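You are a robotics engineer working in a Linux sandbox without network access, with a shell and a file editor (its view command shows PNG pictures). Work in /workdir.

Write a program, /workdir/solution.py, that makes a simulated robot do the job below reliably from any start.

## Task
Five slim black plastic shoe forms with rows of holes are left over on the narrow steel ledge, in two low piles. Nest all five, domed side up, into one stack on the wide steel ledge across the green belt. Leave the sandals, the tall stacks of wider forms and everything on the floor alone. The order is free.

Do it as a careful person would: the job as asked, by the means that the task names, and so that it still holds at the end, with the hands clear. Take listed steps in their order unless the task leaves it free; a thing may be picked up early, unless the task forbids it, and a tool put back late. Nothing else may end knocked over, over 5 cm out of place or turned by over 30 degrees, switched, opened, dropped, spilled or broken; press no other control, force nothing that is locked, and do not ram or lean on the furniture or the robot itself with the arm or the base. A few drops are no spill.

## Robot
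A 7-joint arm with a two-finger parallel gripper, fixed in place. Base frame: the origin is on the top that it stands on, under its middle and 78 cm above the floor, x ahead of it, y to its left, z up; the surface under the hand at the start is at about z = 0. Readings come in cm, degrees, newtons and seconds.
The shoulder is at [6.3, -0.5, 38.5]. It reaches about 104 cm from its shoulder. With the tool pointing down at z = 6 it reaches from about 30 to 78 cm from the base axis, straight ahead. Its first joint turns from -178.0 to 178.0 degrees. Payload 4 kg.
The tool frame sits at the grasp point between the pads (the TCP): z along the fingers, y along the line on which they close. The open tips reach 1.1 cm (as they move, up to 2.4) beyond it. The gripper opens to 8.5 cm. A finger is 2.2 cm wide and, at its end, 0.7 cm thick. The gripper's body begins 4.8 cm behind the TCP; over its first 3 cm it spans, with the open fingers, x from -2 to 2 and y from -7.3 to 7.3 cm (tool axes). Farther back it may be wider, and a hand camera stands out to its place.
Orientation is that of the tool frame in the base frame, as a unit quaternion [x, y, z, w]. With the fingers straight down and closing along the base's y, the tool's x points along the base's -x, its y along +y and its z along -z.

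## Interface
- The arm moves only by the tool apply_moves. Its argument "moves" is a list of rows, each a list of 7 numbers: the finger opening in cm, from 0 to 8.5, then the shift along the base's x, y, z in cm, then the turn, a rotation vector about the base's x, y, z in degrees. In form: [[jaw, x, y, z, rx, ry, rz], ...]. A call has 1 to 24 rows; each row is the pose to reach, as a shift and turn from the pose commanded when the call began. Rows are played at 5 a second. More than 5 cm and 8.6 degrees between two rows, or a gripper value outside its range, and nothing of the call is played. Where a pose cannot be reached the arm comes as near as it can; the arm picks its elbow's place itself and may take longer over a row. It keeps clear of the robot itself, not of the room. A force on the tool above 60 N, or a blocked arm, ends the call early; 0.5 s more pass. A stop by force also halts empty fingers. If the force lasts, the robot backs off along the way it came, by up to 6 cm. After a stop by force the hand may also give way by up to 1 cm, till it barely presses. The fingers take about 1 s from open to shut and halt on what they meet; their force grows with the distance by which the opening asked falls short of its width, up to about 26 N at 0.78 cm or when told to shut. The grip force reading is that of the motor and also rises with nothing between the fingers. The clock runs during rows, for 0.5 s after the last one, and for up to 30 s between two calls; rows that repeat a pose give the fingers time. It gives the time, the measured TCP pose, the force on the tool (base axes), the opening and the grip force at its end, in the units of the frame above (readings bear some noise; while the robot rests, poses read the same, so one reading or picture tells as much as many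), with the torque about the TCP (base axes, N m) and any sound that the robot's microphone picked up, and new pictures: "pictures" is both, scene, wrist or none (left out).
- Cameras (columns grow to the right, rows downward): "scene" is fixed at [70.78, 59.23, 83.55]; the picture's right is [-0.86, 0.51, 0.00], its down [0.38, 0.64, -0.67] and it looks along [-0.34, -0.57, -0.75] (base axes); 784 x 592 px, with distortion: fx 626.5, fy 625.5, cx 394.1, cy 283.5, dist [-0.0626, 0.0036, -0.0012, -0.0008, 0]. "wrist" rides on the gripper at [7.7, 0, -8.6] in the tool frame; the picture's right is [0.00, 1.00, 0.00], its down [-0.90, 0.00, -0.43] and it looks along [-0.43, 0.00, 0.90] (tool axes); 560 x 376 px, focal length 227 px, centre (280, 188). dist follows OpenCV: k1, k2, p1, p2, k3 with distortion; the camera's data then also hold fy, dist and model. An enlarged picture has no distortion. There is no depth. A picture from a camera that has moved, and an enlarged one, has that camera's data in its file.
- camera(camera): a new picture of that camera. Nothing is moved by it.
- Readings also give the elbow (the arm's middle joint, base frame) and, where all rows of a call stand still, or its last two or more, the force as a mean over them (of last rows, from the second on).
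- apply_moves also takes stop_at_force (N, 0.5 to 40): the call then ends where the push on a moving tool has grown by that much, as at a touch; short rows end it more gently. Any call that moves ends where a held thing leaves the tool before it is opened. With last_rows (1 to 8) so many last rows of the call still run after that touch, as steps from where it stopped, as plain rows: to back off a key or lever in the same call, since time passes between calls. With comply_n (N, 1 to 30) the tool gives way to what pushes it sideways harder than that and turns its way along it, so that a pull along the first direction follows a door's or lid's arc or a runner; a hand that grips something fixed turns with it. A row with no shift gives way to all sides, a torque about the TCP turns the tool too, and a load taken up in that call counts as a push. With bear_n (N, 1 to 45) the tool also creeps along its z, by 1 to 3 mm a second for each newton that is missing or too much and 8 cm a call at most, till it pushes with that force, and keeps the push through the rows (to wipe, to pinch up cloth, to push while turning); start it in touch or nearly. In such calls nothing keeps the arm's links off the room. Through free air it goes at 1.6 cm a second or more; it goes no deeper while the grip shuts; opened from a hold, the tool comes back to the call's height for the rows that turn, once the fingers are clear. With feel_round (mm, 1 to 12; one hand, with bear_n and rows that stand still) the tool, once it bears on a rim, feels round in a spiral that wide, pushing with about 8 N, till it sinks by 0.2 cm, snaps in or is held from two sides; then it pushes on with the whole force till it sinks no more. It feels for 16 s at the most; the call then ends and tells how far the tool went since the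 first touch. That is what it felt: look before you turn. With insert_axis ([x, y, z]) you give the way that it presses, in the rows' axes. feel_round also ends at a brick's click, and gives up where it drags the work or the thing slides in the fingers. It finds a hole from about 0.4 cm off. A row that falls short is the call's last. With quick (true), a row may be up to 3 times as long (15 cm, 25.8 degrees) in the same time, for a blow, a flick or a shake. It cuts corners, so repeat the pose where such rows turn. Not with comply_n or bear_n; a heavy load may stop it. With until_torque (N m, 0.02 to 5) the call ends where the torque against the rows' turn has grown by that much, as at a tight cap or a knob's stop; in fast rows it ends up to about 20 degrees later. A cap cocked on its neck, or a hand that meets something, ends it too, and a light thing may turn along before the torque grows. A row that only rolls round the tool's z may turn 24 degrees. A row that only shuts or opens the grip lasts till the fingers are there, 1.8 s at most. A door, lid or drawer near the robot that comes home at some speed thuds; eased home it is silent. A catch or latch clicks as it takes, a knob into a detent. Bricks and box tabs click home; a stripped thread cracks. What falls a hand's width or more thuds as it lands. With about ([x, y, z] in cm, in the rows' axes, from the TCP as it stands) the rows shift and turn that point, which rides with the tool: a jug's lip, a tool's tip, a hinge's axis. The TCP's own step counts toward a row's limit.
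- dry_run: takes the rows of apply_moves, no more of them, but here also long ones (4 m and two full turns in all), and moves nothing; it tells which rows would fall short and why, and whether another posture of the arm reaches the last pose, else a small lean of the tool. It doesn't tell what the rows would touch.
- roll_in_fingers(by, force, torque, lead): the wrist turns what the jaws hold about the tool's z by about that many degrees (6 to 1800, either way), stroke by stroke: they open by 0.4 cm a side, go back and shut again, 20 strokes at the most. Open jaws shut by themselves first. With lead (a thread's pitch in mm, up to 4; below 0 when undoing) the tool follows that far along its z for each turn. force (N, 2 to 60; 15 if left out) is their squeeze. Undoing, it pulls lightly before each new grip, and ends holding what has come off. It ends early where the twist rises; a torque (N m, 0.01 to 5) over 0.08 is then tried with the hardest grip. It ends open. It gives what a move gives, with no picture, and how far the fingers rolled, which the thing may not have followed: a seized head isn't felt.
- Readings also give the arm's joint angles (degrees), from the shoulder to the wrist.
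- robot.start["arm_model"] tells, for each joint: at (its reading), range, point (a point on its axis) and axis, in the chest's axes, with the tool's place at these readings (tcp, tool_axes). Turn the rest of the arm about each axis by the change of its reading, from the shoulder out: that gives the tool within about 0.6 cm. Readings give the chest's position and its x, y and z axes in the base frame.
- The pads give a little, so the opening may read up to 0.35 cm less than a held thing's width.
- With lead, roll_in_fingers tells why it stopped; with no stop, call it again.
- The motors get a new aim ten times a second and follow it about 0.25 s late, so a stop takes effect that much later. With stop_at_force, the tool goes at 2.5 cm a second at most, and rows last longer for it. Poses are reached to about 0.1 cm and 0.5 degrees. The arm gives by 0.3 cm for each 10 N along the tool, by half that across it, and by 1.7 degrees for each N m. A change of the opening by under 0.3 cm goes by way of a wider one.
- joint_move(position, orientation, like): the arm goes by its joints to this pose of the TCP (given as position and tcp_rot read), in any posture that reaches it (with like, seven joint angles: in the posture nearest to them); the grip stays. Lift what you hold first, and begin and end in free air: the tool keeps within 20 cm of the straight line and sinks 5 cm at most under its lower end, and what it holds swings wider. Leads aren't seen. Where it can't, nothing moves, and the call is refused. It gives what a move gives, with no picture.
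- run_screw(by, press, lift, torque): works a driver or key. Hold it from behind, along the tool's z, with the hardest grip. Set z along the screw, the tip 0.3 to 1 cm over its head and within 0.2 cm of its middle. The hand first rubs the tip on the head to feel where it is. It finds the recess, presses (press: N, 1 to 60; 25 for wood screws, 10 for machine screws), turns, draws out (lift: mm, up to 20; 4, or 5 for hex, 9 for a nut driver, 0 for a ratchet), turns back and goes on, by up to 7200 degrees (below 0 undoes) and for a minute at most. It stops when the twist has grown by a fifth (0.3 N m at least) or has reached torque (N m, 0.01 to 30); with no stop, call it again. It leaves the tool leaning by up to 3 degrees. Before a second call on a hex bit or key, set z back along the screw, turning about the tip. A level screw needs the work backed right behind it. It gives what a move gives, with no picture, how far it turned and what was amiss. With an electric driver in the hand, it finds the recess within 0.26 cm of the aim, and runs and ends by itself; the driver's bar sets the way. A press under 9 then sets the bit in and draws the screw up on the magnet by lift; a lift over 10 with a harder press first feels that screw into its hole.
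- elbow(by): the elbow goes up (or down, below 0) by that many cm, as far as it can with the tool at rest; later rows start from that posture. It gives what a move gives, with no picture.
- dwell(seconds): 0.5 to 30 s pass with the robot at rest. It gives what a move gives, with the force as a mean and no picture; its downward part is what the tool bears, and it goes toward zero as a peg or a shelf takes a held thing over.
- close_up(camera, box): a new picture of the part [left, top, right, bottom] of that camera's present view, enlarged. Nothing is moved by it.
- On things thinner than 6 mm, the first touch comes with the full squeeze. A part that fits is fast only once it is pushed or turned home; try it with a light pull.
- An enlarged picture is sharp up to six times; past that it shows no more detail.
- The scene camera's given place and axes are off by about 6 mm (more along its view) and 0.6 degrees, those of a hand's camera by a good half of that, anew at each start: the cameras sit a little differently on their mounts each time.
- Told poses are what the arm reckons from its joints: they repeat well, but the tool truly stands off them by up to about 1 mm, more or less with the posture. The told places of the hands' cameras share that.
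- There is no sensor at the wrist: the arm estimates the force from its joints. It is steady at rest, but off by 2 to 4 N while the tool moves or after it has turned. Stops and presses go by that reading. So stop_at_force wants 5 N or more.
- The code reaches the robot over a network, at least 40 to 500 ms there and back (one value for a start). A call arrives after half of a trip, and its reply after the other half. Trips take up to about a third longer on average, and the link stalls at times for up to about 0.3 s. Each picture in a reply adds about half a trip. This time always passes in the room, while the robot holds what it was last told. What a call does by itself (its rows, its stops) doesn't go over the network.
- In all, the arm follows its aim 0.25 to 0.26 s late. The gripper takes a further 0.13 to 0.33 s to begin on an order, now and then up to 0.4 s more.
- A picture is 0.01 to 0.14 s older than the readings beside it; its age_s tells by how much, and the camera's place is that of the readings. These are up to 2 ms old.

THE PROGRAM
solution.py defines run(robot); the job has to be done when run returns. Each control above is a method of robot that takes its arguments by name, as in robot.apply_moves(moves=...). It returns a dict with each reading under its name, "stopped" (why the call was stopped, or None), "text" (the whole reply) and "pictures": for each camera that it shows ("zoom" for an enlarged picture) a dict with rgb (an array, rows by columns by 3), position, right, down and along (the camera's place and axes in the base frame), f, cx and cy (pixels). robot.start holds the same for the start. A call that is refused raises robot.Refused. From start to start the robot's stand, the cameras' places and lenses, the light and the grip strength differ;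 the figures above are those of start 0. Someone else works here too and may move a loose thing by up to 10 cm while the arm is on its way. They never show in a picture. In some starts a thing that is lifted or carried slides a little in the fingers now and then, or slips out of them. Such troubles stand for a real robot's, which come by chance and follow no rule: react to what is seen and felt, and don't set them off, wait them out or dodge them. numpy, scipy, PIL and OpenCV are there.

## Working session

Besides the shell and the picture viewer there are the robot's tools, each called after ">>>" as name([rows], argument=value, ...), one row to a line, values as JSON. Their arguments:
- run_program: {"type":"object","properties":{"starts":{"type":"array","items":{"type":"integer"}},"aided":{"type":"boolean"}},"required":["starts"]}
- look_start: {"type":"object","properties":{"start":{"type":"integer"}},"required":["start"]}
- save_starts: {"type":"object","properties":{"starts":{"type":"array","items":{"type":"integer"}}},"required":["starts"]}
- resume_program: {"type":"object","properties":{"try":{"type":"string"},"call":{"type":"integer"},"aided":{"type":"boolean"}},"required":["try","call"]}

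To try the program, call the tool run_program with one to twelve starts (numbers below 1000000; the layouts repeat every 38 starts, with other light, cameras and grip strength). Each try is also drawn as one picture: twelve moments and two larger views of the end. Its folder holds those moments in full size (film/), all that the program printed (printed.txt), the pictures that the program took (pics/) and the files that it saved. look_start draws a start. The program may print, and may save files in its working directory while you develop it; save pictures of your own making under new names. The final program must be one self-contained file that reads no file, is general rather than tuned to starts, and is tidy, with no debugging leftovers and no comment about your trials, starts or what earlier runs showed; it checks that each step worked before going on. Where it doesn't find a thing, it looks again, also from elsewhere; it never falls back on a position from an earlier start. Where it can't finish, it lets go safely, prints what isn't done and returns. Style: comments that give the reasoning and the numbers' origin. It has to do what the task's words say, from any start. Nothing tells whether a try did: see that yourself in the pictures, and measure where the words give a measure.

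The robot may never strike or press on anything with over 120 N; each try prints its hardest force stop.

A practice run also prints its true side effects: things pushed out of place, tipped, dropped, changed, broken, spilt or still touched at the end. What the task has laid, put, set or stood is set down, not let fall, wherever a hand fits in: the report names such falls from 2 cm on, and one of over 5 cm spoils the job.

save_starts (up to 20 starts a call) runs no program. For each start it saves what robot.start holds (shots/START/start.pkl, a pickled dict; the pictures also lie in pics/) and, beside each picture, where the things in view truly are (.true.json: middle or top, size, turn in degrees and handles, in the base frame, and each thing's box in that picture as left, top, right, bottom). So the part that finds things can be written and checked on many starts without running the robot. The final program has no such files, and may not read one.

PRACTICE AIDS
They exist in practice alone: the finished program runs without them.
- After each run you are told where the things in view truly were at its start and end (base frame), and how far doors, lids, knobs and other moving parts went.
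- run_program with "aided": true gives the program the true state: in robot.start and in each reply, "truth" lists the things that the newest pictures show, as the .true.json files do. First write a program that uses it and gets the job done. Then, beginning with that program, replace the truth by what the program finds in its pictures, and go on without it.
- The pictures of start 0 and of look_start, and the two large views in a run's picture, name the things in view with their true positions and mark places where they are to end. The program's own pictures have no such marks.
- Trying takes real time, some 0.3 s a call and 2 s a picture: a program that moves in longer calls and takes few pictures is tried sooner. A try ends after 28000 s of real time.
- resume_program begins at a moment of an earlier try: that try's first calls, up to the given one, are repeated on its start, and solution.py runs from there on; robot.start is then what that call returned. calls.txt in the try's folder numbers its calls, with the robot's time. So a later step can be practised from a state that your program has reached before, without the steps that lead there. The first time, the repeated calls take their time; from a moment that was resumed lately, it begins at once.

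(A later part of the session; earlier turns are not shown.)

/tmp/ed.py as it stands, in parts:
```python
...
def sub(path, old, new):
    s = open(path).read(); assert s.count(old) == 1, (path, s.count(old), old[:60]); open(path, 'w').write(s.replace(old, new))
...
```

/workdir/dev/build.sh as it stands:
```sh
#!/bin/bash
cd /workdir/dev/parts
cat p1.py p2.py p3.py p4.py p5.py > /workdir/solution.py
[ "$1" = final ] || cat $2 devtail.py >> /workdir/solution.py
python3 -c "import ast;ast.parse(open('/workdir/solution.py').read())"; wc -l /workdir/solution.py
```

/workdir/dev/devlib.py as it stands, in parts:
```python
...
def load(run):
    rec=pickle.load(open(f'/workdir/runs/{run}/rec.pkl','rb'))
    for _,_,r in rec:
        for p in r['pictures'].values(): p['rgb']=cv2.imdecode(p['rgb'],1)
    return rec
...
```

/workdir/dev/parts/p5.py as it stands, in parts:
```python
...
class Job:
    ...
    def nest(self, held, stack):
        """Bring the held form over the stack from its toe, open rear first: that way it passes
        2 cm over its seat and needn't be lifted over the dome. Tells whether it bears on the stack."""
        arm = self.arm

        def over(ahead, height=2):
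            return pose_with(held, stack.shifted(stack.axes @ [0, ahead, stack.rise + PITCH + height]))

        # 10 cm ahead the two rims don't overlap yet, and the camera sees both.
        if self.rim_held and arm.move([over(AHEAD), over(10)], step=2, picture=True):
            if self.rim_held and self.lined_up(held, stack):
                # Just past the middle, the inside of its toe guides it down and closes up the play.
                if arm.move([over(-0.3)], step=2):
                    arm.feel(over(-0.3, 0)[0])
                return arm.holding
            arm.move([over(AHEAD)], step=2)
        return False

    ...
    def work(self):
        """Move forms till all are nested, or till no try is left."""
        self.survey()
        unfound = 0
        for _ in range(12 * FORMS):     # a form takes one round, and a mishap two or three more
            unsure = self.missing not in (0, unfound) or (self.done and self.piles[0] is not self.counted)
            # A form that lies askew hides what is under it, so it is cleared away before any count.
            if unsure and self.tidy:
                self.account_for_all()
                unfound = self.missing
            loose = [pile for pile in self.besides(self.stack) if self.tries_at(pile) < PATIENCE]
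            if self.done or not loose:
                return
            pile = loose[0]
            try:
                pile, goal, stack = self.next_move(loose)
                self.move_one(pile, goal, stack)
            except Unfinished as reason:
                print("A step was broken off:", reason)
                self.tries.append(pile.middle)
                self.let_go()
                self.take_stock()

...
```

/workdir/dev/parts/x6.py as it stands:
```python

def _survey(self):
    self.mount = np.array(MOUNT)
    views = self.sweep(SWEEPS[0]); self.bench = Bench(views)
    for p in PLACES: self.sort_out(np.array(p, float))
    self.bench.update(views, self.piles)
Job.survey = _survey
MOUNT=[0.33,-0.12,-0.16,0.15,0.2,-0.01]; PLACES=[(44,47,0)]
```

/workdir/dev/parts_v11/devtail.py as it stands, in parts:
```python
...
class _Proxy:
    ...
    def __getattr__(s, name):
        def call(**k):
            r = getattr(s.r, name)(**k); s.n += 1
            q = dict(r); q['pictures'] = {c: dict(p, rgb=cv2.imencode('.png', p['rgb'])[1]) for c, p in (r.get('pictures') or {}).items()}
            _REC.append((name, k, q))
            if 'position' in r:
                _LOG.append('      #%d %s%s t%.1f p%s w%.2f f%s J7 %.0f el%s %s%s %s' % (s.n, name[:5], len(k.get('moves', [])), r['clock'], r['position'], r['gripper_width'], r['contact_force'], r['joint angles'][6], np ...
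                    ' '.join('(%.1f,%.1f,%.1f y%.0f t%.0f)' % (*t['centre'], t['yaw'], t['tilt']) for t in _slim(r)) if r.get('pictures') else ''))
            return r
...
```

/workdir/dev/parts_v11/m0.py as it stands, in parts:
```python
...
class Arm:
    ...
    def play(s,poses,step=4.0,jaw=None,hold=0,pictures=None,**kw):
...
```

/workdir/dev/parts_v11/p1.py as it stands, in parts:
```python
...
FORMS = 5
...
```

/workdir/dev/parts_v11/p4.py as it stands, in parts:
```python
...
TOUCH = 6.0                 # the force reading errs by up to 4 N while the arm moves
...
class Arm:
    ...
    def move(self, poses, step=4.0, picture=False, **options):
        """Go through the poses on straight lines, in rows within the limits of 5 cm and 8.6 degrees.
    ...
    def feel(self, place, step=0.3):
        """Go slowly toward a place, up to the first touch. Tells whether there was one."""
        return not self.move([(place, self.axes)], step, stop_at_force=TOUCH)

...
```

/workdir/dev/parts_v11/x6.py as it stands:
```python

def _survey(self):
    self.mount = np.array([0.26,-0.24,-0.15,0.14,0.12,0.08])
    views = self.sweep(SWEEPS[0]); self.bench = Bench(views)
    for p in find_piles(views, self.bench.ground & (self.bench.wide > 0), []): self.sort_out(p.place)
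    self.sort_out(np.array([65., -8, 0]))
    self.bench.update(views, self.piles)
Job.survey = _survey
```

```bash
cd /workdir; cat dev/lh.py; python3 dev/lh.py 036_start129 | cut -c1-190 | head -110
```

```text
"""terse log: actions, and the truth after each sort_out"""
import sys,re
run=sys.argv[1]; a=int(sys.argv[2]) if len(sys.argv)>2 else 0; b=int(sys.argv[3]) if len(sys.argv)>3 else 9999
n=0; T=[]; lastT=None; lastP=None; inso=False
sh=lambda s:re.sub(r' s[\d.]+','',s).replace('.00','').replace(',0.0 h',' h').replace(' t0 ',' ').replace('P(','(')
for l in open(f'/workdir/runs/{run}/log.txt'):
    l=l.rstrip(); m=re.match(r'\s+#(\d+)',l)
    if m: n=int(m.group(1))
    if not a<=n<=b: continue
    if m:
        t=re.findall(r'\([^()]* t-?\d+\)',l)
        if inso and len(t)>=len(T): T=t
        if 'left the' in l or 'blocked' in l or 'its limit' in l or 'short' in l: print('  !',re.sub(r' el\[[^\]]*\]| f\[[^\]]*\]','',l.strip())[:110])
    elif l.startswith('> sort_out'): inso=True; T=[]
    elif l.startswith('< sort_out'):
        inso=False; P=sh(l.split('|')[1]); 
        if (P,T)!=(lastP,lastT): print(n,'SO',P,'' if T==lastT else '\n       true '+' '.join(T).replace(' t0)',')'))
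        lastP,lastT=P,T
    elif re.match(r'> (pinch|pick|push|bring_out|turn_over|account)',l): print(n,sh(l)[2:120])
    elif re.match(r'< (pinch|pick|nest|lined_up) (None|False)',l): print(n,l.split('|')[0])
    elif l[:1] not in '<>': print(n,l[:150])
9 SO  [(51.5,32.1 h169 n1) (42.1,44.2 h-130 n1) (39.8,41.4,1.3 h-130 t12 n1)] 
       true (51.5,32.2,2.3 y78 t3) (42.2,44.3,2.3 y140) (41.2,43.1,2.9 y140 t5) (40.8,42.6,3.3 y140 t6) (39.6,41.2,3.6 y140 t12)
11 pick [(39.8,41.4,1.3 h-130 t12 n1)]
16 < lined_up False 
17 < nest False 
24 SO  [(51.5,32.1 h169 n1) (32.0,32.4 h-127 n1) (41.3,43.1 h-132 n2) (41.0,42.8,1.0 h-129 t6 n1)] 
       true (51.5,32.2,2.3 y78 t3) (42.2,44.2,2.3 y140) (41.2,43.0,2.9 y140 t5) (40.9,42.6,3.3 y140 t6) (32.1,32.5,2.3 y143)
26 pick [(41.0,42.8,1.0 h-129 t6 n1)]
50 pick [(32.1,32.5 h-127 n1)]
58 < nest False 
65 SO  [(51.5,32.1 h169 n1) (44.0,57.7 h-123 n1) (31.0,31.2 h-131 n1) (42.3,44.2 h-129 n1) (41.4,43.2,0.5 h-129 t5 n1)] 
       true (51.5,32.2,2.3 y78 t3) (42.2,44.2,2.3 y141) (41.3,43.0,2.9 y141 t5) (44.0,57.8,2.3 y147) (31.0,31.3,2.3 y139)
67 pick [(41.4,43.2,0.5 h-129 t5 n1)]
  ! #71 apply12 t837.6 p[48.82, 45.13, 7.03] w5.00 J7 7 stopped in row 7: the held thing left the tool; the comman
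77 SO  [(31.0,31.2 h-131 n1) (43.9,57.8 h-123 n1) (51.5,32.1 h169 n1) (44.8,44.8 h-160 n2)] 
       true (51.5,32.2,2.3 y78 t3) (44.8,44.8,2.3 y110) (44.2,44.6,2.9 y110 t1) (44.0,57.8,2.3 y147) (31.0,31.3,2.3 y139)
86 pick [(31.1,31.2 h-131 n1)]
102 SO  [(51.5,32.1 h169 n1) (44.0,57.8 h-123 n1) (45.0,44.9 h-160 n1) (45.0,44.9,2.2 h-160 t8 n1)] 
       true (51.5,32.2,2.3 y78 t3) (44.9,44.9,2.3 y110) (44.3,44.7,2.9 y110 t1) (44.0,57.8,2.3 y147) (45.4,45.1,4.5 y110 t8)
104 pick [(45.0,44.9,2.2 h-160 t8 n1)]
109 < lined_up False 
110 < nest False 
117 SO  [(51.5,32.1 h169 n1) (44.0,57.8 h-123 n1) (45.0,44.9 h-160 n1) (30.3,39.8 h-159 n1)] 
       true (51.5,32.2,2.3 y78 t3) (44.9,44.9,2.3 y110) (44.3,44.7,2.9 y110 t1) (44.0,57.8,2.3 y147) (30.4,39.9,2.3 y111)
117 account_for_all []
155 pick [(30.4,39.8 h-159 n1)]
  ! #162 apply5 t1090.3 p[37.15, 42.23, 4.8] w5.00 J7 -16 PIC stopped in row 5: the held thing left the tool; the 
162 < nest False 
168 SO  [(51.5,32.2 h168 n1) (44.0,57.8 h-123 n1) (31.1,40.3 h-164 n1) (45.0,44.8 h-160 n2)] 
       true (51.6,32.2,2.3 y78 t3) (44.9,44.8,2.3 y110) (44.3,44.6,2.9 y110 t1) (44.0,57.8,2.3 y147) (31.1,40.3,2.3 y106)
177 pick [(31.1,40.3 h-164 n1)]
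193 SO  [(51.5,32.2 h168 n1) (44.0,57.9 h-124 n1) (44.5,44.7 h-160 n2) (45.2,44.9,2.2 h-160 t8 n1)] 
       true (51.6,32.2,2.3 y78 t3) (45.0,44.9,2.3 y110) (44.4,44.7,2.9 y110 t1) (44.0,57.8,2.3 y147) (45.6,45.1,4.5 y110 t8)
195 pick [(45.2,44.9,2.2 h-160 t8 n1)]
216 SO  [(51.5,32.2 h168 n1) (44.0,57.8 h-124 n1) (45.2,44.9 h-161 n3)] 
       true (51.6,32.2,2.3 y78 t3) (45.2,44.9,2.3 y110) (44.7,44.8,2.9 y110 t1) (44.0,57.8,2.3 y147) (44.7,44.7,3.5 y110 t1)
225 pick [(51.5,32.2 h168 n1)]
  ! #231 apply22 t1282.7 p[51.93, 31.32, 8.01] w5.05 J7 -24 stopped in row 7: the held thing left the tool; the co
237 SO  [(44.0,57.8 h-124 n1) (45.2,44.9 h-161 n3) (52.2,33.2 h148 n1)] 
       true (52.4,33.1,2.3 y57 t4) (45.2,44.9,2.3 y110) (44.7,44.8,2.9 y110 t1) (44.0,57.8,2.3 y147) (44.7,44.7,3.5 y110 t1)
246 pick [(52.3,33.1 h148 n1)]
253 < nest False 
260 SO  [(44.0,57.8 h-124 n1) (31.6,39.9 h-156 n1) (44.8,44.8 h-160 n3)] 
       true (31.6,40.0,2.3 y114) (45.2,44.9,2.3 y110) (44.7,44.8,2.9 y110 t1) (44.0,57.8,2.3 y147) (44.7,44.7,3.5 y110 t1)
269 pick [(31.7,39.9 h-156 n1)]
291 SO  [(44.0,57.9 h-123 n1) (45.3,45.0 h-161 n4)] 
       true (44.7,44.8,4.0 y110) (45.3,45.0,2.3 y110) (44.9,44.8,2.9 y110) (44.0,57.8,2.3 y147) (44.9,44.8,3.5 y110)
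300 pick [(44.1,57.9 h-124 n1)]
317 SO  [(45.4,45.1 h-161 n3) (45.5,45.1,3.3 h-161 t9 n1)] 
       true (44.8,44.9,4.0 y109) (45.5,45.1,2.3 y110) (45.0,44.9,2.9 y109) (45.9,45.3,5.6 y109 t9) (45.0,44.9,3.5 y110)
319 pick [(45.5,45.1,3.3 h-161 t9 n1)]
324 < lined_up False 
325 < nest False 
332 SO  [(45.4,45.1 h-161 n3) (30.6,39.8 h-161 n1)] 
       true (44.8,44.9,4.0 y109) (45.5,45.1,2.3 y109) (45.0,44.9,2.9 y109) (30.6,39.8,2.3 y109) (45.0,44.9,3.5 y109)
332 account_for_all []
356 pick [(30.7,39.7 h-161 n1)]
362 < nest False 
369 SO  [(30.6,40.5 h-164 n1) (45.4,45.0 h-161 n4)] 
       true (44.8,44.8,4.0 y109) (45.5,45.1,2.3 y109) (45.0,44.9,2.9 y109) (30.6,40.5,2.3 y106) (45.0,44.9,3.5 y109)
378 pick [(30.7,40.4 h-164 n1)]
394 SO  [(45.5,45.1 h-162 n2) (45.6,45.1,3.3 h-161 t9 n1)] 
       true (44.8,44.9,4.0 y109) (45.6,45.2,2.3 y109) (45.2,45.0,2.9 y109) (46.0,45.3,5.6 y109 t9) (45.1,45.0,3.4 y109)
396 pick [(45.6,45.1,3.3 h-161 t9 n1)]
401 < lined_up False 
402 < nest False 
409 SO  [(45.5,45.1 h-162 n2) (31.0,40.1 h-161 n1)] 
       true (44.7,44.9,4.0 y109 t1) (45.6,45.1,2.3 y109) (45.2,45.0,2.8 y109) (31.1,40.1,2.3 y109) (45.1,45.0,3.4 y109)
409 account_for_all []
433 pick [(31.1,40.0 h-161 n1)]
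449 SO  [(45.7,45.1 h-163 n2) (45.9,45.2,3.4 h-163 t9 n1)] 
       true (44.9,44.9,4.0 y107) (45.8,45.2,2.3 y107) (45.3,45.0,2.9 y107) (46.3,45.3,5.6 y107 t9) (45.2,45.0,3.4 y107)
451 pick [(45.9,45.2,3.4 h-163 t9 n1)]
  ! #455 apply22 t1947.0 p[32.66, 36.87, 4.63] w5.05 J7 -4 stopped in row 21: the held thing left the tool; the co
461 SO  [(45.7,45.1 h-163 n2) (33.4,36.8 h-145 n1)] 
       true (44.8,44.9,4.0 y107 t1) (45.8,45.2,2.3 y107) (45.4,45.0,2.9 y107) (33.4,36.9,2.3 y125) (45.2,45.0,3.4 y107)
461 account_for_all []
472 SO  [(33.4,36.8 h-145 n1) (45.8,45.1 h-163 n1) (44.8,44.8,1.6 h-163 t1 n1)] 
492 SO  [(45.8,45.1 h-163 n1) (44.8,44.8,1.6 h-163 t1 n1) (33.4,36.9 h-145 n1)] 
495 SO  [(45.8,45.1 h-163 n1) (44.8,44.8,1.6 h-163 t1 n1) (33.4,36.8 h-145 n1)] 
503 SO  [(33.4,36.8 h-145 n1) (45.7,45.1 h-163 n1) (44.8,44.8,1.6 h-163 t1 n1)] 
505 pick [(44.8,44.8,1.6 h-163 t1 n1)]
510 < nest False 
  ! #517 apply17 t2274.3 p[22.28, 29.64, 24.02] w8.47 J7 12 PIC stopped in row 3: the arm was blocked (arm near th
523 SO  [(45.7,45.1 h-163 n1) (20.7,27.9 h-142 n1) (33.4,36.8 h-145 n1)] 
       true (20.7,28.0,2.3 y128) (45.8,45.1,2.3 y107) (45.4,45.0,2.8 y107) (33.4,36.9,2.3 y125) (45.2,44.9,3.4 y107)
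527 SO  [(20.7,27.9 h-142 n1) (33.4,36.8 h-145 n1) (45.8,45.0 h-164 n3)] 
542 pick [(33.5,36.8 h-145 n1)]
558 SO  [(20.7,27.9 h-142 n1) (45.9,45.0 h-164 n1) (46.1,45.1,2.7 h-164 t9 n1)] 
       true (20.7,28.0,2.3 y128) (45.9,45.1,2.3 y106) (45.5,44.9,2.9 y106) (46.4,45.2,5.0 y107 t9) (45.2,44.9,3.4 y106)
560 pick [(46.1,45.1,2.7 h-164 t9 n1)]
565 < lined_up False 
566 < nest False 
573 SO  [(20.7,27.9 h-142 n1) (45.9,45.0 h-164 n1) (30.9,41.0 h-163 n1)] 
       true (20.7,28.0,2.3 y128) (45.9,45.1,2.3 y106) (45.5,44.9,2.8 y106) (30.9,41.0,2.3 y107) (45.2,44.9,3.4 y106)
582 pick [(31.0,41.0 h-163 n1)]
589 < lined_up False 
590 < nest False 
597 SO  [(20.7,27.9 h-142 n1) (31.0,40.7 h-164 n1) (45.4,44.9 h-163 n3)] 
       true (20.7,28.0,2.3 y128) (45.9,45.1,2.3 y106) (45.5,44.9,2.8 y106) (31.0,40.7,2.3 y106) (45.2,44.9,3.4 y106)
606 pick [(31.0,40.6 h-164 n1)]
628 SO  [(20.7,27.9 h-142 n1) (46.0,45.0 h-164 n4)] 
       true (20.7,28.0,2.3 y128) (46.0,45.0,2.3 y107) (45.6,44.9,2.9 y107) (45.4,44.8,4.0 y107) (45.5,44.9,3.5 y107)
637 pick [(20.7,27.9 h-142 n1)]
643 < nest False 
650 SO  [(28.6,39.1 h-154 n1) (45.9,44.9 h-164 n4)] 
       true (28.6,39.2,2.3 y116) (46.0,45.0,2.3 y107) (45.6,44.9,2.9 y107) (45.4,44.8,4.0 y107) (45.5,44.9,3.5 y107)
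659 pick [(28.7,39.1 h-154 n1)]
675 SO  [(46.0,45.0 h-165 n1) (46.2,45.0,3.3 h-165 t9 n1)] 
       true (46.6,45.1,5.6 y106 t9) (46.0,45.0,2.3 y106) (45.6,44.9,2.9 y106) (45.4,44.8,4.0 y106) (45.6,44.9,3.5 y106)
```

```bash
cd /workdir; grep -n -B7 -A3 -E "its limit|blocked" runs/036_start129/log.txt | cut -c1-175 | head -60; head -3 runs/036_start129/calls.txt; sed -n '253,256p;620,624p' runs/036_start129/calls.txt; wc -l runs/036_start129/calls.txt; grep -E '^      #(36[6-9]|37[0-1]) ' runs/036_start129/log.txt | cut -c1-90
```

```text
1057-      #512 apply3 t2261.4 p[22.1, 29.11, 3.83] w7.28 f[-1.3, -0.4, -0.5] J7 32 el[19.0, 29.0, 66.0]  
1058-      #513 apply2 t2262.4 p[22.22, 29.15, 8.91] w7.28 f[-2.0, 0.4, -0.1] J7 24 el[13.0, 27.0, 70.0]  
1059-      #514 apply3 t2264.1 p[22.23, 29.15, 8.88] w8.47 f[-2.5, 0.3, 0.3] J7 24 el[13.0, 27.0, 70.0]  
1060-< let_go None | [P(33.4,36.8,0.0 h-145 t0 n1.00 s1.00) P(45.7,45.1,0.0 h-163 t0 n1.00 s0.97)]
1061-> sort_out [[22.2, 29.2, 8.9]]
1062-      #515 apply16 t2268.9 p[31.8, 23.79, 21.98] w8.47 f[-0.1, 1.7, 0.5] J7 -27 el[17.0, 18.0, 75.0] PIC  (20.7,28.0,2.3 y128 t0) (45.8,45.1,2.3 y107 t0) (45.4,45.0,2.8 y
1063-      #516 apply17 t2273.0 p[22.31, 29.55, 23.1] w8.47 f[-0.6, 0.0, -0.7] J7 15 el[9.0, 9.0, 80.0] PIC  (20.7,28.0,2.3 y128 t0) (45.8,45.1,2.3 y107 t0) (45.4,45.0,2.8 y10
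1064:      #517 apply17 t2274.3 p[22.28, 29.64, 24.02] w8.47 f[-0.8, -0.4, -0.3] J7 12 el[8.0, 8.0, 80.0] PIC stopped in row 3: the arm was blocked (arm near the robot's body)
1065-> let_go []
1066-      #518 apply3 t2275.6 p[22.28, 29.63, 24.01] w8.47 f[-1.1, -0.2, -0.9] J7 12 el[8.0, 8.0, 80.0]  
1067-      #519 apply2 t2276.8 p[21.68, 28.59, 28.85] w8.47 f[-0.8, 0.3, -0.9] J7 3 el[7.0, 2.0, 81.0]  
--
3369-      #1658 apply20 t5962.2 p[42.59, 42.9, 4.33] w8.53 f[0.7, -0.7, 1.1] J7 -31 el[28.0, 29.0, 60.0]  
3370-      #1659 apply3 t5964.0 p[42.59, 42.9, 4.36] w7.45 f[1.0, -0.8, 0.5] J7 -31 el[28.0, 29.0, 60.0]  
3371-< pick P(-2.0,-0.0,1.0 h180 t171 n1.00 s0.00) | [P(40.5,42.5,0.0 h-168 t0 n1.00 s0.84)]
3372-> deliver [P(-2.0,-0.0,1.0 h180 t171 n1.00 s0.00) P(25.4,39.2,0.0 h-168 t0 n1.00 s0.00) P(40.5,42.5,0.0 h-168 t0 n1.00 s0.84)]
3373-> carry [P(-2.0,-0.0,1.0 h180 t171 n1.00 s0.00) P(25.4,39.2,0.0 h-168 t0 n1.00 s0.00)]
3374-> draw_out [P(-2.0,-0.0,1.0 h180 t171 n1.00 s0.00)]
3375-< draw_out None | [P(40.5,42.5,0.0 h-168 t0 n1.00 s0.84)]
3376:      #1660 apply21 t5967.1 p[39.06, 29.77, 6.69] w7.45 f[1.7, -1.7, 1.7] J7 -8 el[31.0, 17.0, 67.0] stopped in row 12: the force on the tool passed its limit at 60 N (th
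3377-< carry False | [P(40.5,42.5,0.0 h-168 t0 n1.00 s0.84)]
3378-> let_go []
3379-      #1661 apply22 t5968.5 p[39.23, 30.15, 6.43] w7.45 f[-0.2, 0.6, 1.1] J7 -8 el[31.0, 18.0, 67.0] stopped in row 4: the force on the tool changed by as much as was ask
1 5.0 s apply_moves
2 8.2 s apply_moves
3 11.3 s apply_moves
253 617.8 s apply_moves
254 620.9 s apply_moves
255 624.0 s apply_moves
256 627.2 s apply_moves
620 1643.0 s apply_moves
621 1647.1 s apply_moves
622 1651.3 s apply_moves
623 1667.3 s apply_moves
624 1668.5 s apply_moves
1959 runs/036_start129/calls.txt
      #366 apply3 t1639.5 p[32.31, 41.05, 9.04] w8.53 f[-0.5, 0.3, -0.8] J7 -22 el[19.0, 2
      #367 apply14 t1643.0 p[41.55, 35.07, 22.01] w8.53 f[-0.9, 0.2, -1.0] J7 -45 el[24.0,
      #368 apply17 t1647.1 p[32.59, 41.42, 23.16] w8.53 f[0.0, -0.4, -1.1] J7 9 el[15.0, 1
      #369 apply17 t1651.3 p[23.06, 47.03, 22.03] w8.53 f[-0.1, 0.6, -1.0] J7 58 el[13.0, 
      #370 apply17 t1667.3 p[29.86, 39.17, 35.99] w8.53 f[-0.2, 0.3, -2.3] J7 4 el[9.0, 6.
      #371 apply2 t1668.5 p[29.89, 39.22, 36.07] w8.53 f[0.5, -0.6, -1.9] J7 4 el[9.0, 6.0
```

```bash
cd /workdir; python3 - <<'EOF'
import pickle
rec=pickle.load(open('runs/036_start129/rec.pkl','rb'))
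for k,(n,a,r) in enumerate(rec):
    s=r.get('stopped') or ''
    if 'blocked' in s or 'its limit' in s: print(k+1,s[:300],r['joint angles'],r['elbow'],r['position'])
EOF
```

```text
517 stopped in row 3: the arm was blocked (arm near the robot's body); the commanded pose is now the measured one [77.7, 11.4, 19.0, 133.9, -10.1, 21.9, 11.6] [8.4, 8.21, 79.69] [22.28, 29.64, 24.02]
1660 stopped in row 12: the force on the tool passed its limit at 60 N (the readings are from after the stop); the commanded pose is now the measured one [35.5, 46.8, -5.4, 119.2, 7.4, 2.5, -8.1] [31.3, 17.4, 67.3] [39.06, 29.77, 6.69]
```

```bash
cd /workdir; cat > /tmp/e3.py <<'EOF'
import sys; sys.path.insert(0,'/tmp')
from ed import *
p5='/workdir/dev/parts/p5.py'
sub(p5,'''                # Just past the middle, the inside of its toe guides it down and closes up the play.
                if arm.move([over(-0.3)], step=2):
                    arm.feel(over(-0.3, 0)[0])
''','''                # A stack's top form may lie 1 cm ahead of its lowest, and a form that comes down too far back
                # perches on that one's toe. So it sinks early, to where the toes' steep walls overlap, slides
                # back level to push the play out of the stack, and comes down along that wall.
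                if arm.move([over(1.2)], step=2):
                    arm.move([over(1.2, 0.9), over(-0.7, 0.9), over(-0.3, 0)], step=0.3, stop_at_force=TOUCH)
''')
sub(p5,'range(12 * FORMS):     #','range(8 * FORMS):      #')
sub('/workdir/dev/parts/devtail.py','''            r = getattr(s.r, name)(**k); s.n += 1
''','''            if s.n >= globals().get('CAP', 450): raise RuntimeError('capped')
            r = getattr(s.r, name)(**k); s.n += 1
''')
sub('/workdir/dev/parts/x6.py','PLACES=[(44,47,0)]','PLACES=[(44,45,0)]; CAP=260')
EOF
python3 /tmp/e3.py; dev/build.sh dev x6.py
```

```text
1476 /workdir/solution.py
```

>>> resume_program(try="033_start129", call=253, aided=true)

```text
start 129: the program ran to its end; ended at 1318 s after 260 calls; force stops 0; side effects: none; picture: runs/037_start129/film.png
truly, at the start (base frame, cm): slim shoe form middle [74.1, -1.7, 3.6], turned 33.0 degrees; slim shoe form middle [74.1, -1.7, 2.9], turned 33.0 degrees; slim shoe form middle [74.0, -1.7, 2.3], turned 33.0 degrees; slim shoe form middle [60.1, -18.5, 3.0], turned 92.0 degrees; slim shoe form middle [60.0, -18.5, 2.3], turned 92.0 degrees; sandal strap middle [42.0, -1.4, 5.7], turned to -0.0 degrees (shut 0.0, open 125.0); sandal strap middle [54.7, 14.1, 5.7], turned to -0.0 degrees (shut 0.0, open 125.0); sandal middle [43.5, -2.6, 3.5], turned 43.0 degrees; sandal middle [56.3, 12.9, 3.5], turned 43.0 degrees; sandal strap middle [35.3, -9.6, 5.7], turned to -0.0 degrees (shut 0.0, open 125.0); sandal strap middle [64.6, 22.4, 5.7], turned to -0.0 degrees (shut 0.0, open 125.0); sandal middle [36.0, -11.5, 3.5], turned 26.0 degrees; wide shoe form middle [47.1, -28.8, 14.0], turned 46.0 degrees; sandal middle [65.3, 20.5, 3.5], turned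 28.0 degrees; wide shoe form middle [47.1, -28.8, 13.4], turned 46.0 degrees; wide shoe form middle [47.2, -28.9, 12.8], turned 46.0 degrees
truly, at the end (base frame, cm): slim shoe form middle [60.1, 56.1, 2.3], turned 136.0 degrees; slim shoe form middle [45.7, 47.6, 2.3], turned 139.0 degrees; slim shoe form middle [79.9, 29.8, 2.0], turned 112.0 degrees; slim shoe form middle [45.3, 47.2, 3.4], turned 139.0 degrees; slim shoe form middle [45.4, 47.3, 2.9], turned 139.0 degrees; sandal strap middle [64.6, 22.4, 5.7], turned to -0.0 degrees (shut 0.0, open 125.0); sandal middle [65.3, 20.5, 3.5], turned 28.0 degrees; sandal strap middle [54.7, 14.1, 5.7], turned to -0.0 degrees (shut 0.0, open 125.0); sandal middle [56.3, 12.9, 3.5], turned 43.0 degrees; sandal middle [86.1, 43.1, 3.5], turned 49.0 degrees
truly, parts that move: sandal strap turns from 0 (shut) to 125 (open) degrees: -0 at the start, -0 to -0 on the way, -0 at the end; sandal strap turns from 0 (shut) to 125 (open) degrees: -0 at the start, -0 to -0 on the way, -0 at the end; sandal strap turns from 0 (shut) to 125 (open) degrees: -0 at the start, -0 to -0 on the way, -0 at the end; sandal strap turns from 0 (shut) to 125 (open) degrees: -0 at the start, -0 to -0 on the way, -0 at the end; sandal strap turns from 0 (shut) to 125 (open) degrees: -0 at the start, -0 to -0 on the way, -0 at the end; sandal strap turns from 0 (shut) to 125 (open) degrees: -0 at the start, -0 to -0 on the way, -0 at the end; sandal strap turns from 0 (shut) to 125 (open) degrees: -0 at the start, -0 to -0 on the way, -0 at the end; direction switch turns from 0 (shut) to 90 (open) degrees: 0 at the start, 0 to 0 on the way, 0 at the end
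A form was held up or out of line.
A form slid in the fingers.
A form slid in the fingers.
A form slid in the fingers.
The stack needs a second look.
Stopped: capped
y_moves", moves=[[jaw, 0, 0, 0, 0, 0, 0]] * 3)       # the gripper starts late
    ~~~~~~~~~^^^^^^^^^^^^^^^^^^^^^^^^^^^^^^^^^^^^^^^^^^^^^^^^^^^^
  File "solution.py", line 748, in call
    self.take(getattr(self.robot, control)(**arguments))
              ~~~~~~~~~~~~~~~~~~~~~~~~~~~~^^^^^^^^^^^^^
  File "solution.py", line 1450, in call
    if s.n >= globals().get('CAP', 450): raise RuntimeError('capped')
                                         ^^^^^^^^^^^^^^^^^^^^^^^^^^^^
RuntimeError: capped

calls 260 {'sort_out': 7, 'pick': 9, 'account_for_all': 2} lost 0
```

```bash
cd /workdir; dev/build.sh final; python3 dev/lh.py 037_start129 | cut -c1-200; grep -A4 '< lined_up True' runs/037_start129/log.txt | grep -E '^      #' | cut -c1-150; grep -A2 -E '^> count_by_touch.*s0.00' runs/037_start129/log.txt | grep -E '^      #' | sed 's/ w[0-9].*PIC//' | cut -c1-220
```

```text
1425 /workdir/solution.py
9 SO  [(42.1,44.2 h-130 n1) (39.9,41.4,1.3 h-130 t12 n1)] 
       true (60.1,56.1,2.3 y136) (42.2,44.3,2.3 y140) (41.2,43.1,2.9 y140 t5) (40.8,42.6,3.3 y140 t6) (39.6,41.2,3.6 y140 t12)
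11 pick [(39.9,41.4,1.3 h-130 t12 n1)]
16 < lined_up False 
17 < nest False 
24 SO  [(32.1,32.6 h-128 n1) (41.0,42.7,1.0 h-129 t7 n1) (42.2,44.2 h-129 n1)] 
       true (60.1,56.1,2.3 y136) (42.2,44.3,2.3 y140) (41.2,43.1,2.9 y140 t5) (40.8,42.6,3.3 y140 t6) (32.1,32.6,2.3 y142)
26 pick [(41.0,42.7,1.0 h-129 t7 n1)]
41 account_for_all []
71 pick [(32.2,32.6 h-128 n1)]
77 < nest False 
84 SO  [(69.0,39.1 h-149 n1) (32.0,32.6 h-130 n1) (42.3,44.2 h-130 n1) (41.5,43.2,0.6 h-130 t5 n1)] 
       true (60.1,56.1,2.3 y136) (42.3,44.2,2.3 y140) (41.4,43.1,2.9 y140 t4) (68.9,39.1,2.0 y121) (32.0,32.7,2.3 y140)
86 pick [(41.5,43.2,0.6 h-130 t5 n1)]
102 account_for_all []
139 SO  [(69.0,39.1 h-149 n1) (32.0,32.7 h-130 n1) (42.4,44.0 h-130 n1) (79.9,29.8 h-158 n1) (60.0,56.1 h-134 n1)] 
       true (60.1,56.1,2.3 y136) (42.4,44.1,2.3 y140) (79.9,29.8,2.0 y112) (68.9,39.1,2.0 y121) (32.0,32.7,2.3 y140)
148 pick [(32.1,32.6 h-130 n1)]
156 < nest False 
163 SO  [(69.0,39.1 h-149 n1) (79.9,29.8 h-158 n1) (60.0,56.1 h-134 n1) (30.9,30.6 h-134 n1) (42.4,44.1 h-130 n1)] 
       true (60.1,56.1,2.3 y136) (42.4,44.1,2.3 y140) (79.9,29.8,2.0 y112) (68.9,39.1,2.0 y121) (30.9,30.7,2.3 y135)
172 pick [(31.0,30.6 h-135 n1)]
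200 pick [(69.0,39.1 h-149 n1)]
207 < nest False 
214 SO  [(79.9,29.8 h-158 n1) (60.0,56.1 h-134 n1) (42.7,44.4 h-130 n2) (32.7,32.8 h-132 n1)] 
       true (60.1,56.1,2.3 y136) (42.7,44.4,2.3 y140) (79.9,29.8,2.0 y112) (32.7,32.9,2.3 y138) (42.6,44.3,2.9 y140)
223 pick [(32.8,32.8 h-132 n1)]
245 SO  [(79.9,29.8 h-158 n1) (60.0,56.1 h-134 n1) (45.1,47.1 h-130 n2) (42.2,43.5,0.7 h-130 t7 n1)] 
       true (60.1,56.1,2.3 y136) (45.2,47.1,2.3 y140) (79.9,29.8,2.0 y112) (42.0,43.4,3.1 y140 t7) (44.9,46.8,2.9 y140)
247 pick [(42.2,43.5,0.7 h-130 t7 n1)]
260 Traceback (most recent call last):
260   File "solution.py", line 1473, in run
260     try: _run(p)
260          ~~~~^^^
260   File "solution.py", line 1424, in run
260     job.let_go()
260     ~~~~~~~~~~^^
260   File "solution.py", line 1463, in g
260     out = f(self, *a, **k)
260   File "solution.py", line 1305, in let_go
260     arm.fingers(min(arm.width + 1.5, OPEN))     # no wider than it takes to come free
260     ~~~~~~~~~~~^^^^^^^^^^^^^^^^^^^^^^^^^^^^
260   File "solution.py", line 790, in fingers
260     self.call("apply_moves", moves=[[jaw, 0, 0, 0, 0, 0, 0]] * 3)       # the gripper starts late
260     ~~~~~~~~~^^^^^^^^^^^^^^^^^^^^^^^^^^^^^^^^^^^^^^^^^^^^^^^^^^^^
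260   File "solution.py", line 748, in call
260     self.take(getattr(self.robot, control)(**arguments))
260               ~~~~~~~~~~~~~~~~~~~~~~~~~~~~^^^^^^^^^^^^^
260   File "solution.py", line 1450, in call
260     if s.n >= globals().get('CAP', 450): raise RuntimeError('capped')
260                                          ^^^^^^^^^^^^^^^^^^^^^^^^^^^^
260 RuntimeError: capped
      #180 apply5 t1134.0 p[42.78, 44.56, 4.18] w7.33 f[-0.2, -1.0, 1.3] J7 11 el[26.0, 31.0, 58.0]  
      #181 apply15 t1137.7 p[43.77, 45.7, 2.15] w7.33 f[-0.1, 1.0, -0.4] J7 11 el[28.0, 31.0, 56.0]  
      #182 apply3 t1139.3 p[43.74, 45.69, 2.13] w8.53 f[0.6, 1.1, -1.0] J7 11 el[28.0, 31.0, 56.0]  
      #231 apply5 t1241.8 p[43.21, 44.82, 4.82] w6.00 f[0.9, -1.9, 0.1] J7 9 el[27.0, 30.0, 59.0]  
      #232 apply15 t1243.3 p[43.19, 44.95, 4.55] w6.00 f[0.1, 0.8, -0.8] J7 8 el[27.0, 30.0, 58.0] stopped in row 4: the force on the tool changed by 
      #233 apply3 t1245.2 p[43.19, 44.95, 4.55] w8.47 f[0.4, 0.1, -1.2] J7 8 el[27.0, 30.0, 58.0]  
      #253 apply5 t1305.0 p[45.42, 47.49, 4.44] w7.45 f[0.4, -0.2, 1.2] J7 5 el[30.0, 32.0, 53.0]  
      #254 apply15 t1308.7 p[46.51, 48.66, 2.39] w7.45 f[0.1, 0.0, 0.2] J7 5 el[31.0, 32.0, 49.0]  
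      #255 apply3 t1310.5 p[46.49, 48.61, 2.41] w8.53 f[-0.9, 1.8, 0.2] J7 5 el[31.0, 32.0, 49.0]  
      #35 apply3 t770.3 p[68.61, 38.73, 10.86]  (60.1,56.1,2.3 y136 t0) (42.3,44.2,2.3 y140 t0) (41.3,43.0,2.9 y140 t5) (68.9,39.1,2.0 y122 t0) (32.1,32.6,2.3 y142 t0)
      #49 apply14 t800.9 p[42.24, 44.17, 10.76]  (60.1,56.1,2.3 y136 t0) (42.3,44.2,2.3 y140 t0) (41.3,43.0,2.9 y140 t5) (68.9,39.1,2.0 y121 t0) (32.2,32.6,2.3 y142 t0)
      #96 apply2 t936.9 p[78.44, 29.35, 10.69]  (60.1,56.1,2.3 y136 t0) (42.3,44.1,2.3 y140 t0) (79.8,29.8,2.0 y112 t0) (68.9,39.1,2.0 y121 t0) (32.0,32.7,2.3 y140 t0)
      #185 apply3 t1143.0 p[42.36, 44.13, 11.5]  (60.1,56.1,2.3 y136 t0) (42.7,44.4,2.3 y140 t0) (79.9,29.8,2.0 y112 t0) (68.9,39.1,2.0 y121 t0) (42.6,44.3,2.9 y140 t0)
      #236 apply2 t1248.6 p[42.77, 44.31, 12.1]  (60.1,56.1,2.3 y136 t0) (45.1,47.1,2.3 y140 t0) (79.9,29.8,2.0 y112 t0) (41.9,43.4,3.1 y140 t7) (44.8,46.8,2.9 y140 t0)
      #258 apply3 t1314.3 p[45.04, 47.07, 12.04]  (60.1,56.1,2.3 y136 t0) (45.7,47.6,2.3 y139 t0) (79.9,29.8,2.0 y112 t0) (45.3,47.2,3.4 y139 t0) (45.4,47.3,2.9 y139 t0)
```

```bash
cd /workdir; dev/build.sh final; awk 'length>120' solution.py; grep -c -E 'development|pickle|open\(' solution.py; rm -rf dev/parts_v12; cp -r dev/parts dev/parts_v12; md5sum solution.py
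```

```text
1425 /workdir/solution.py
0
c2a8190c7a709b9540e399172cb1f7e8  solution.py
```

>>> run_program(starts=[132,133,134,135,136])

```text
start 132: the program ran to its end; ended at 389 s after 161 calls; force stops 0; side effects: none; picture: runs/038_start132/film.png
truly, at the start (base frame, cm): slim shoe form middle [74.1, -1.7, 3.6], turned 33.0 degrees; slim shoe form middle [74.1, -1.7, 2.9], turned 33.0 degrees; slim shoe form middle [74.0, -1.7, 2.3], turned 33.0 degrees; slim shoe form middle [60.1, -18.5, 3.0], turned 92.0 degrees; slim shoe form middle [60.0, -18.5, 2.3], turned 92.0 degrees; sandal strap middle [54.7, 14.1, 5.7], turned to -0.0 degrees (shut 0.0, open 125.0); sandal strap middle [64.6, 22.4, 5.7], turned to -0.0 degrees (shut 0.0, open 125.0); sandal middle [56.3, 12.9, 3.5], turned 43.0 degrees; sandal middle [65.3, 20.5, 3.5], turned 28.0 degrees; sandal strap middle [42.0, -1.4, 5.7], turned to -0.0 degrees (shut 0.0, open 125.0); sandal middle [43.5, -2.6, 3.5], turned 43.0 degrees; sandal strap middle [84.4, 44.1, 5.7], turned to -0.0 degrees (shut 0.0, open 125.0); sandal strap middle [35.3, -9.6, 5.7], turned to -0.0 degrees (shut 0.0, open 125.0)
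truly, at the end (base frame, cm): slim shoe form middle [43.9, 46.4, 2.3], turned 141.0 degrees; slim shoe form middle [43.9, 46.4, 2.9], turned 141.0 degrees; slim shoe form middle [43.8, 46.3, 3.5], turned 141.0 degrees; slim shoe form middle [43.8, 46.2, 4.1], turned 141.0 degrees; slim shoe form middle [43.7, 46.2, 4.7], turned 141.0 degrees; sandal strap middle [64.6, 22.4, 5.7], turned to -0.0 degrees (shut 0.0, open 125.0); sandal strap middle [54.7, 14.1, 5.7], turned to -0.0 degrees (shut 0.0, open 125.0); sandal middle [65.3, 20.5, 3.5], turned 28.0 degrees; sandal middle [56.3, 12.9, 3.5], turned 43.0 degrees; sandal strap middle [84.4, 44.1, 5.7], turned to -0.0 degrees (shut 0.0, open 125.0)
truly, parts that move: sandal strap turns from 0 (shut) to 125 (open) degrees: -0 at the start, -0 to -0 on the way, -0 at the end; sandal strap turns from 0 (shut) to 125 (open) degrees: -0 at the start, -0 to -0 on the way, -0 at the end; sandal strap turns from 0 (shut) to 125 (open) degrees: -0 at the start, -0 to -0 on the way, -0 at the end; sandal strap turns from 0 (shut) to 125 (open) degrees: -0 at the start, -0 to -0 on the way, -0 at the end; sandal strap turns from 0 (shut) to 125 (open) degrees: -0 at the start, -0 to -0 on the way, -0 at the end; sandal strap turns from 0 (shut) to 125 (open) degrees: -0 at the start, -0 to -0 on the way, -0 at the end; sandal strap turns from 0 (shut) to 125 (open) degrees: -0 at the start, -0 to -0 on the way, -0 at the end; direction switch turns from 0 (shut) to 90 (open) degrees: 0 at the start, 0 to 0 on the way, 0 at the end
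Done: all 5 forms are nested on the wide ledge.

start 133: the program ran to its end; ended at 399 s after 165 calls; force stops 0; side effects: none; picture: runs/038_start133/film.png
truly, at the start (base frame, cm): slim shoe form middle [42.6, 40.6, 3.6], turned -147.0 degrees; wide steel ledge top [111.4, 30.1, 0.0], turned -135.0 degrees; slim shoe form middle [42.6, 40.6, 2.9], turned -147.0 degrees; slim shoe form middle [42.6, 40.5, 2.3], turned -147.0 degrees; slim shoe form middle [56.6, 57.4, 3.0], turned -88.0 degrees; slim shoe form middle [56.6, 57.4, 2.3], turned -88.0 degrees; sandal strap middle [52.1, 16.5, 5.7], turned to -0.0 degrees (shut 0.0, open 125.0); sandal middle [51.3, 18.4, 3.5], turned -152.0 degrees; sandal strap middle [61.9, 24.8, 5.7], turned to -0.0 degrees (shut 0.0, open 125.0); sandal middle [60.4, 26.0, 3.5], turned -137.0 degrees; sandal strap middle [32.3, -5.2, 5.7], turned to -0.0 degrees (shut 0.0, open 125.0); sandal middle [30.6, -4.2, 3.5], turned -131.0 degrees; sandal strap middle [23.2, -13.7, 5.7], turned to -0.0 degrees (shut 0.0, open 125.0)
truly, at the end (base frame, cm): slim shoe form middle [62.8, -23.6, 2.3], turned 67.0 degrees; slim shoe form middle [62.8, -23.6, 2.9], turned 67.0 degrees; slim shoe form middle [62.8, -23.6, 3.5], turned 67.0 degrees; slim shoe form middle [62.8, -23.6, 4.1], turned 67.0 degrees; slim shoe form middle [62.8, -23.6, 4.7], turned 67.0 degrees; emergency stop middle [44.8, -44.9, 10.0], slid to 0.0 (shut 0.0, open 0.8); direction switch middle [37.8, -41.8, 8.5], turned to 0.0 degrees (shut 0.0, open 90.0); sandal strap middle [32.3, -5.2, 5.7], turned to -0.0 degrees (shut 0.0, open 125.0); sandal middle [30.6, -4.2, 3.5], turned -131.0 degrees; speed dial middle [31.4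, -48.1, 8.5], turned to 50.0 degrees (shut 0.0, open 100.0); sandal strap middle [23.2, -13.7, 5.7], turned to -0.0 degrees (shut 0.0, open 125.0); sandal strap middle [52.1, 16.5, 5.7], turned to -0.0 degrees (shut 0.0, open 125.0)
truly, parts that move: sandal strap turns from 0 (shut) to 125 (open) degrees: -0 at the start, -0 to -0 on the way, -0 at the end; sandal strap turns from 0 (shut) to 125 (open) degrees: -0 at the start, -0 to -0 on the way, -0 at the end; sandal strap turns from 0 (shut) to 125 (open) degrees: -0 at the start, -0 to -0 on the way, -0 at the end; sandal strap turns from 0 (shut) to 125 (open) degrees: -0 at the start, -0 to -0 on the way, -0 at the end; sandal strap turns from 0 (shut) to 125 (open) degrees: -0 at the start, -0 to -0 on the way, -0 at the end; emergency stop slides from 0 (shut) to 8 (open) mm: 0 at the start, 0 to 0 on the way, 0 at the end; direction switch turns from 0 (shut) to 90 (open) degrees: 0 at the start, 0 to 0 on the way, 0 at the end; speed dial turns from 0 (shut) to 100 (open) degrees: 50 at the start, 50 to 50 on the way, 50 at the end
Done: all 5 forms are nested on the wide ledge.

start 134: the program ran to its end; ended at 610 s after 249 calls; force stops 0; side effects: none; picture: runs/038_start134/film.png
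truly, at the start (base frame, cm): slim shoe form middle [77.6, 1.8, 3.6], turned 33.0 degrees; slim shoe form middle [77.6, 1.9, 2.9], turned 33.0 degrees; slim shoe form middle [77.6, 1.9, 2.3], turned 33.0 degrees; slim shoe form middle [63.6, -14.9, 3.0], turned 92.0 degrees; slim shoe form middle [63.6, -14.9, 2.3], turned 92.0 degrees; sandal strap middle [58.3, 17.7, 5.7], turned to -0.0 degrees (shut 0.0, open 125.0); sandal strap middle [45.5, 2.1, 5.7], turned to -0.0 degrees (shut 0.0, open 125.0); sandal middle [59.8, 16.4, 3.5], turned 43.0 degrees; sandal middle [47.1, 0.9, 3.5], turned 43.0 degrees; sandal strap middle [68.2, 25.9, 5.7], turned to -0.0 degrees (shut 0.0, open 125.0); sandal strap middle [38.9, -6.1, 5.7], turned to -0.0 degrees (shut 0.0, open 125.0); sandal middle [68.9, 24.1, 3.5], turned 28.0 degrees; sandal middle [39.5, -7.9, 3.5], turned 26.0 degrees
truly, at the end (base frame, cm): slim shoe form middle [44.6, 49.5, 2.3], turned 138.0 degrees; wide steel ledge top [8.8, 12.4, 0.0], turned 45.0 degrees; slim shoe form middle [44.4, 49.3, 2.9], turned 138.0 degrees; slim shoe form middle [44.4, 49.3, 3.5], turned 138.0 degrees; slim shoe form middle [44.5, 49.4, 4.1], turned 138.0 degrees; slim shoe form middle [44.5, 49.3, 4.7], turned 138.0 degrees; sandal strap middle [68.2, 25.9, 5.7], turned to -0.0 degrees (shut 0.0, open 125.0); sandal strap middle [58.3, 17.7, 5.7], turned to -0.0 degrees (shut 0.0, open 125.0); sandal middle [68.9, 24.1, 3.5], turned 28.0 degrees; sandal middle [59.8, 16.4, 3.5], turned 43.0 degrees
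truly, parts that move: sandal strap turns from 0 (shut) to 125 (open) degrees: -0 at the start, -0 to -0 on the way, -0 at the end; sandal strap turns from 0 (shut) to 125 (open) degrees: -0 at the start, -0 to -0 on the way, -0 at the end; sandal strap turns from 0 (shut) to 125 (open) degrees: -0 at the start, -0 to -0 on the way, -0 at the end; sandal strap turns from 0 (shut) to 125 (open) degrees: -0 at the start, -0 to -0 on the way, -0 at the end; sandal strap turns from 0 (shut) to 125 (open) degrees: -0 at the start, -0 to -0 on the way, -0 at the end; sandal strap turns from 0 (shut) to 125 (open) degrees: -0 at the start, -0 to -0 on the way, -0 at the end; sandal strap turns from 0 (shut) to 125 (open) degrees: -0 at the start, -0 to -0 on the way, -0 at the end
A form slipped out of the fingers.
The stack needs a second look.
A form was held up or out of line.
A form slipped out of the fingers.
Done: all 5 forms are nested on the wide ledge.

start 135: the program ran to its end; ended at 853 s after 348 calls; force stops 0; side effects: none; picture: runs/038_start135/film.png
truly, at the start (base frame, cm): slim shoe form middle [74.1, -1.7, 3.6], turned 33.0 degrees; wide steel ledge top [5.3, 8.8, 0.0], turned 45.0 degrees; slim shoe form middle [74.1, -1.7, 2.9], turned 33.0 degrees; slim shoe form middle [74.0, -1.7, 2.3], turned 33.0 degrees; slim shoe form middle [60.1, -18.5, 3.0], turned 92.0 degrees; slim shoe form middle [60.0, -18.5, 2.3], turned 92.0 degrees; wide shoe form middle [40.8, -36.4, 13.4], turned 45.0 degrees; wide shoe form middle [40.8, -36.5, 12.8], turned 45.0 degrees; wide shoe form middle [40.9, -36.5, 12.2], turned 45.0 degrees; wide shoe form middle [41.0, -36.6, 11.6], turned 45.0 degrees; wide shoe form middle [41.0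, -36.6, 11.1], turned 45.0 degrees; wide shoe form middle [41.1, -36.7, 10.5], turned 45.0 degrees; wide shoe form middle [41.2, -36.8, 9.9], turned 45.0 degrees; wide shoe form middle [41.2, -36.8, 9.3], turned 45.0 degrees; wide shoe form middle [47.1, -28.8, 14.0], turned 46.0 degrees; wide shoe form middle [41.3, -36.9, 8.7], turned 45.0 degrees
truly, at the end (base frame, cm): slim shoe form middle [45.9, 47.2, 2.3], turned 139.0 degrees; wide steel ledge top [5.3, 8.8, 0.0], turned 45.0 degrees; slim shoe form middle [45.5, 46.7, 4.6], turned 139.0 degrees; slim shoe form middle [45.6, 46.9, 2.9], turned 139.0 degrees; slim shoe form middle [45.6, 46.9, 3.5], turned 139.0 degrees; slim shoe form middle [45.5, 46.8, 4.0], turned 139.0 degrees
truly, parts that move: sandal strap turns from 0 (shut) to 125 (open) degrees: -0 at the start, -0 to -0 on the way, -0 at the end; sandal strap turns from 0 (shut) to 125 (open) degrees: -0 at the start, -0 to -0 on the way, -0 at the end; sandal strap turns from 0 (shut) to 125 (open) degrees: -0 at the start, -0 to -0 on the way, -0 at the end; sandal strap turns from 0 (shut) to 125 (open) degrees: -0 at the start, -0 to -0 on the way, -0 at the end; sandal strap turns from 0 (shut) to 125 (open) degrees: -0 at the start, -0 to -0 on the way, -0 at the end; sandal strap turns from 0 (shut) to 125 (open) degrees: -0 at the start, -0 to -0 on the way, -0 at the end; sandal strap turns from 0 (shut) to 125 (open) degrees: -0 at the start, -0 to -0 on the way, -0 at the end
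A form slipped out of the fingers.
The stack needs a second look.
A form slid in the fingers.
A form can't be gripped as it lies, and is moved aside first.
A form can't be gripped as it lies, and is moved aside first.
A form slipped out of the fingers.
A form slipped out of the fingers.
A form slipped out of the fingers.
A form slid in the fingers.
The stack needs a second look.
Done: all 5 forms are nested on the wide ledge.

start 136: the program ran to its end; ended at 494 s after 202 calls; force stops 0; side effects: none; picture: runs/038_start136/film.png
truly, at the start (base frame, cm): slim shoe form middle [42.6, 40.6, 3.6], turned -147.0 degrees; slim shoe form middle [42.6, 40.6, 2.9], turned -147.0 degrees; slim shoe form middle [42.6, 40.5, 2.3], turned -147.0 degrees; slim shoe form middle [56.6, 57.4, 3.0], turned -88.0 degrees; slim shoe form middle [56.6, 57.4, 2.3], turned -88.0 degrees; sandal strap middle [52.1, 16.5, 5.7], turned to -0.0 degrees (shut 0.0, open 125.0); sandal strap middle [32.3, -5.2, 5.7], turned to -0.0 degrees (shut 0.0, open 125.0); sandal middle [51.3, 18.4, 3.5], turned -152.0 degrees; sandal middle [30.6, -4.2, 3.5], turned -131.0 degrees; sandal strap middle [61.9, 24.8, 5.7], turned to -0.0 degrees (shut 0.0, open 125.0); sandal strap middle [23.2, -13.7, 5.7], turned to -0.0 degrees (shut 0.0, open 125.0); sandal middle [60.4, 26.0, 3.5], turned -137.0 degrees; sandal middle [22.0, -12.1, 3.5], turned -138.0 degrees
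truly, at the end (base frame, cm): slim shoe form middle [67.7, -10.7, 2.3], turned 73.0 degrees; slim shoe form middle [67.4, -10.6, 2.9], turned 73.0 degrees; slim shoe form middle [67.3, -10.6, 3.5], turned 73.0 degrees; slim shoe form middle [67.4, -10.6, 4.1], turned 73.0 degrees; slim shoe form middle [67.3, -10.6, 4.7], turned 73.0 degrees; sandal strap middle [52.1, 16.5, 5.7], turned to -0.0 degrees (shut 0.0, open 125.0); sandal middle [51.3, 18.4, 3.5], turned -152.0 degrees; sandal strap middle [32.3, -5.2, 5.7], turned to -0.0 degrees (shut 0.0, open 125.0); sandal strap middle [61.9, 24.8, 5.7], turned to -0.0 degrees (shut 0.0, open 125.0); sandal middle [60.4, 26.0, 3.5], turned -137.0 degrees; sandal middle [30.6, -4.2, 3.5], turned -131.0 degrees
truly, parts that move: sandal strap turns from 0 (shut) to 125 (open) degrees: -0 at the start, -0 to -0 on the way, -0 at the end; sandal strap turns from 0 (shut) to 125 (open) degrees: -0 at the start, -0 to -0 on the way, -0 at the end; sandal strap turns from 0 (shut) to 125 (open) degrees: -0 at the start, -0 to -0 on the way, -0 at the end; sandal strap turns from 0 (shut) to 125 (open) degrees: -0 at the start, -0 to -0 on the way, -0 at the end; emergency stop slides from 0 (shut) to 8 (open) mm: 0 at the start, 0 to 0 on the way, 0 at the end; direction switch turns from 0 (shut) to 90 (open) degrees: 0 at the start, 0 to 0 on the way, 0 at the end; speed dial turns from 0 (shut) to 100 (open) degrees: 50 at the start, 50 to 50 on the way, 50 at the end; stop button slides from 0 (shut) to 5 (open) mm: -0 at the start, -0 to -0 on the way, -0 at the end
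A form slid in the fingers.
The stack needs a second look.
The stack needs a second look.
Done: all 5 forms are nested on the wide ledge.
```

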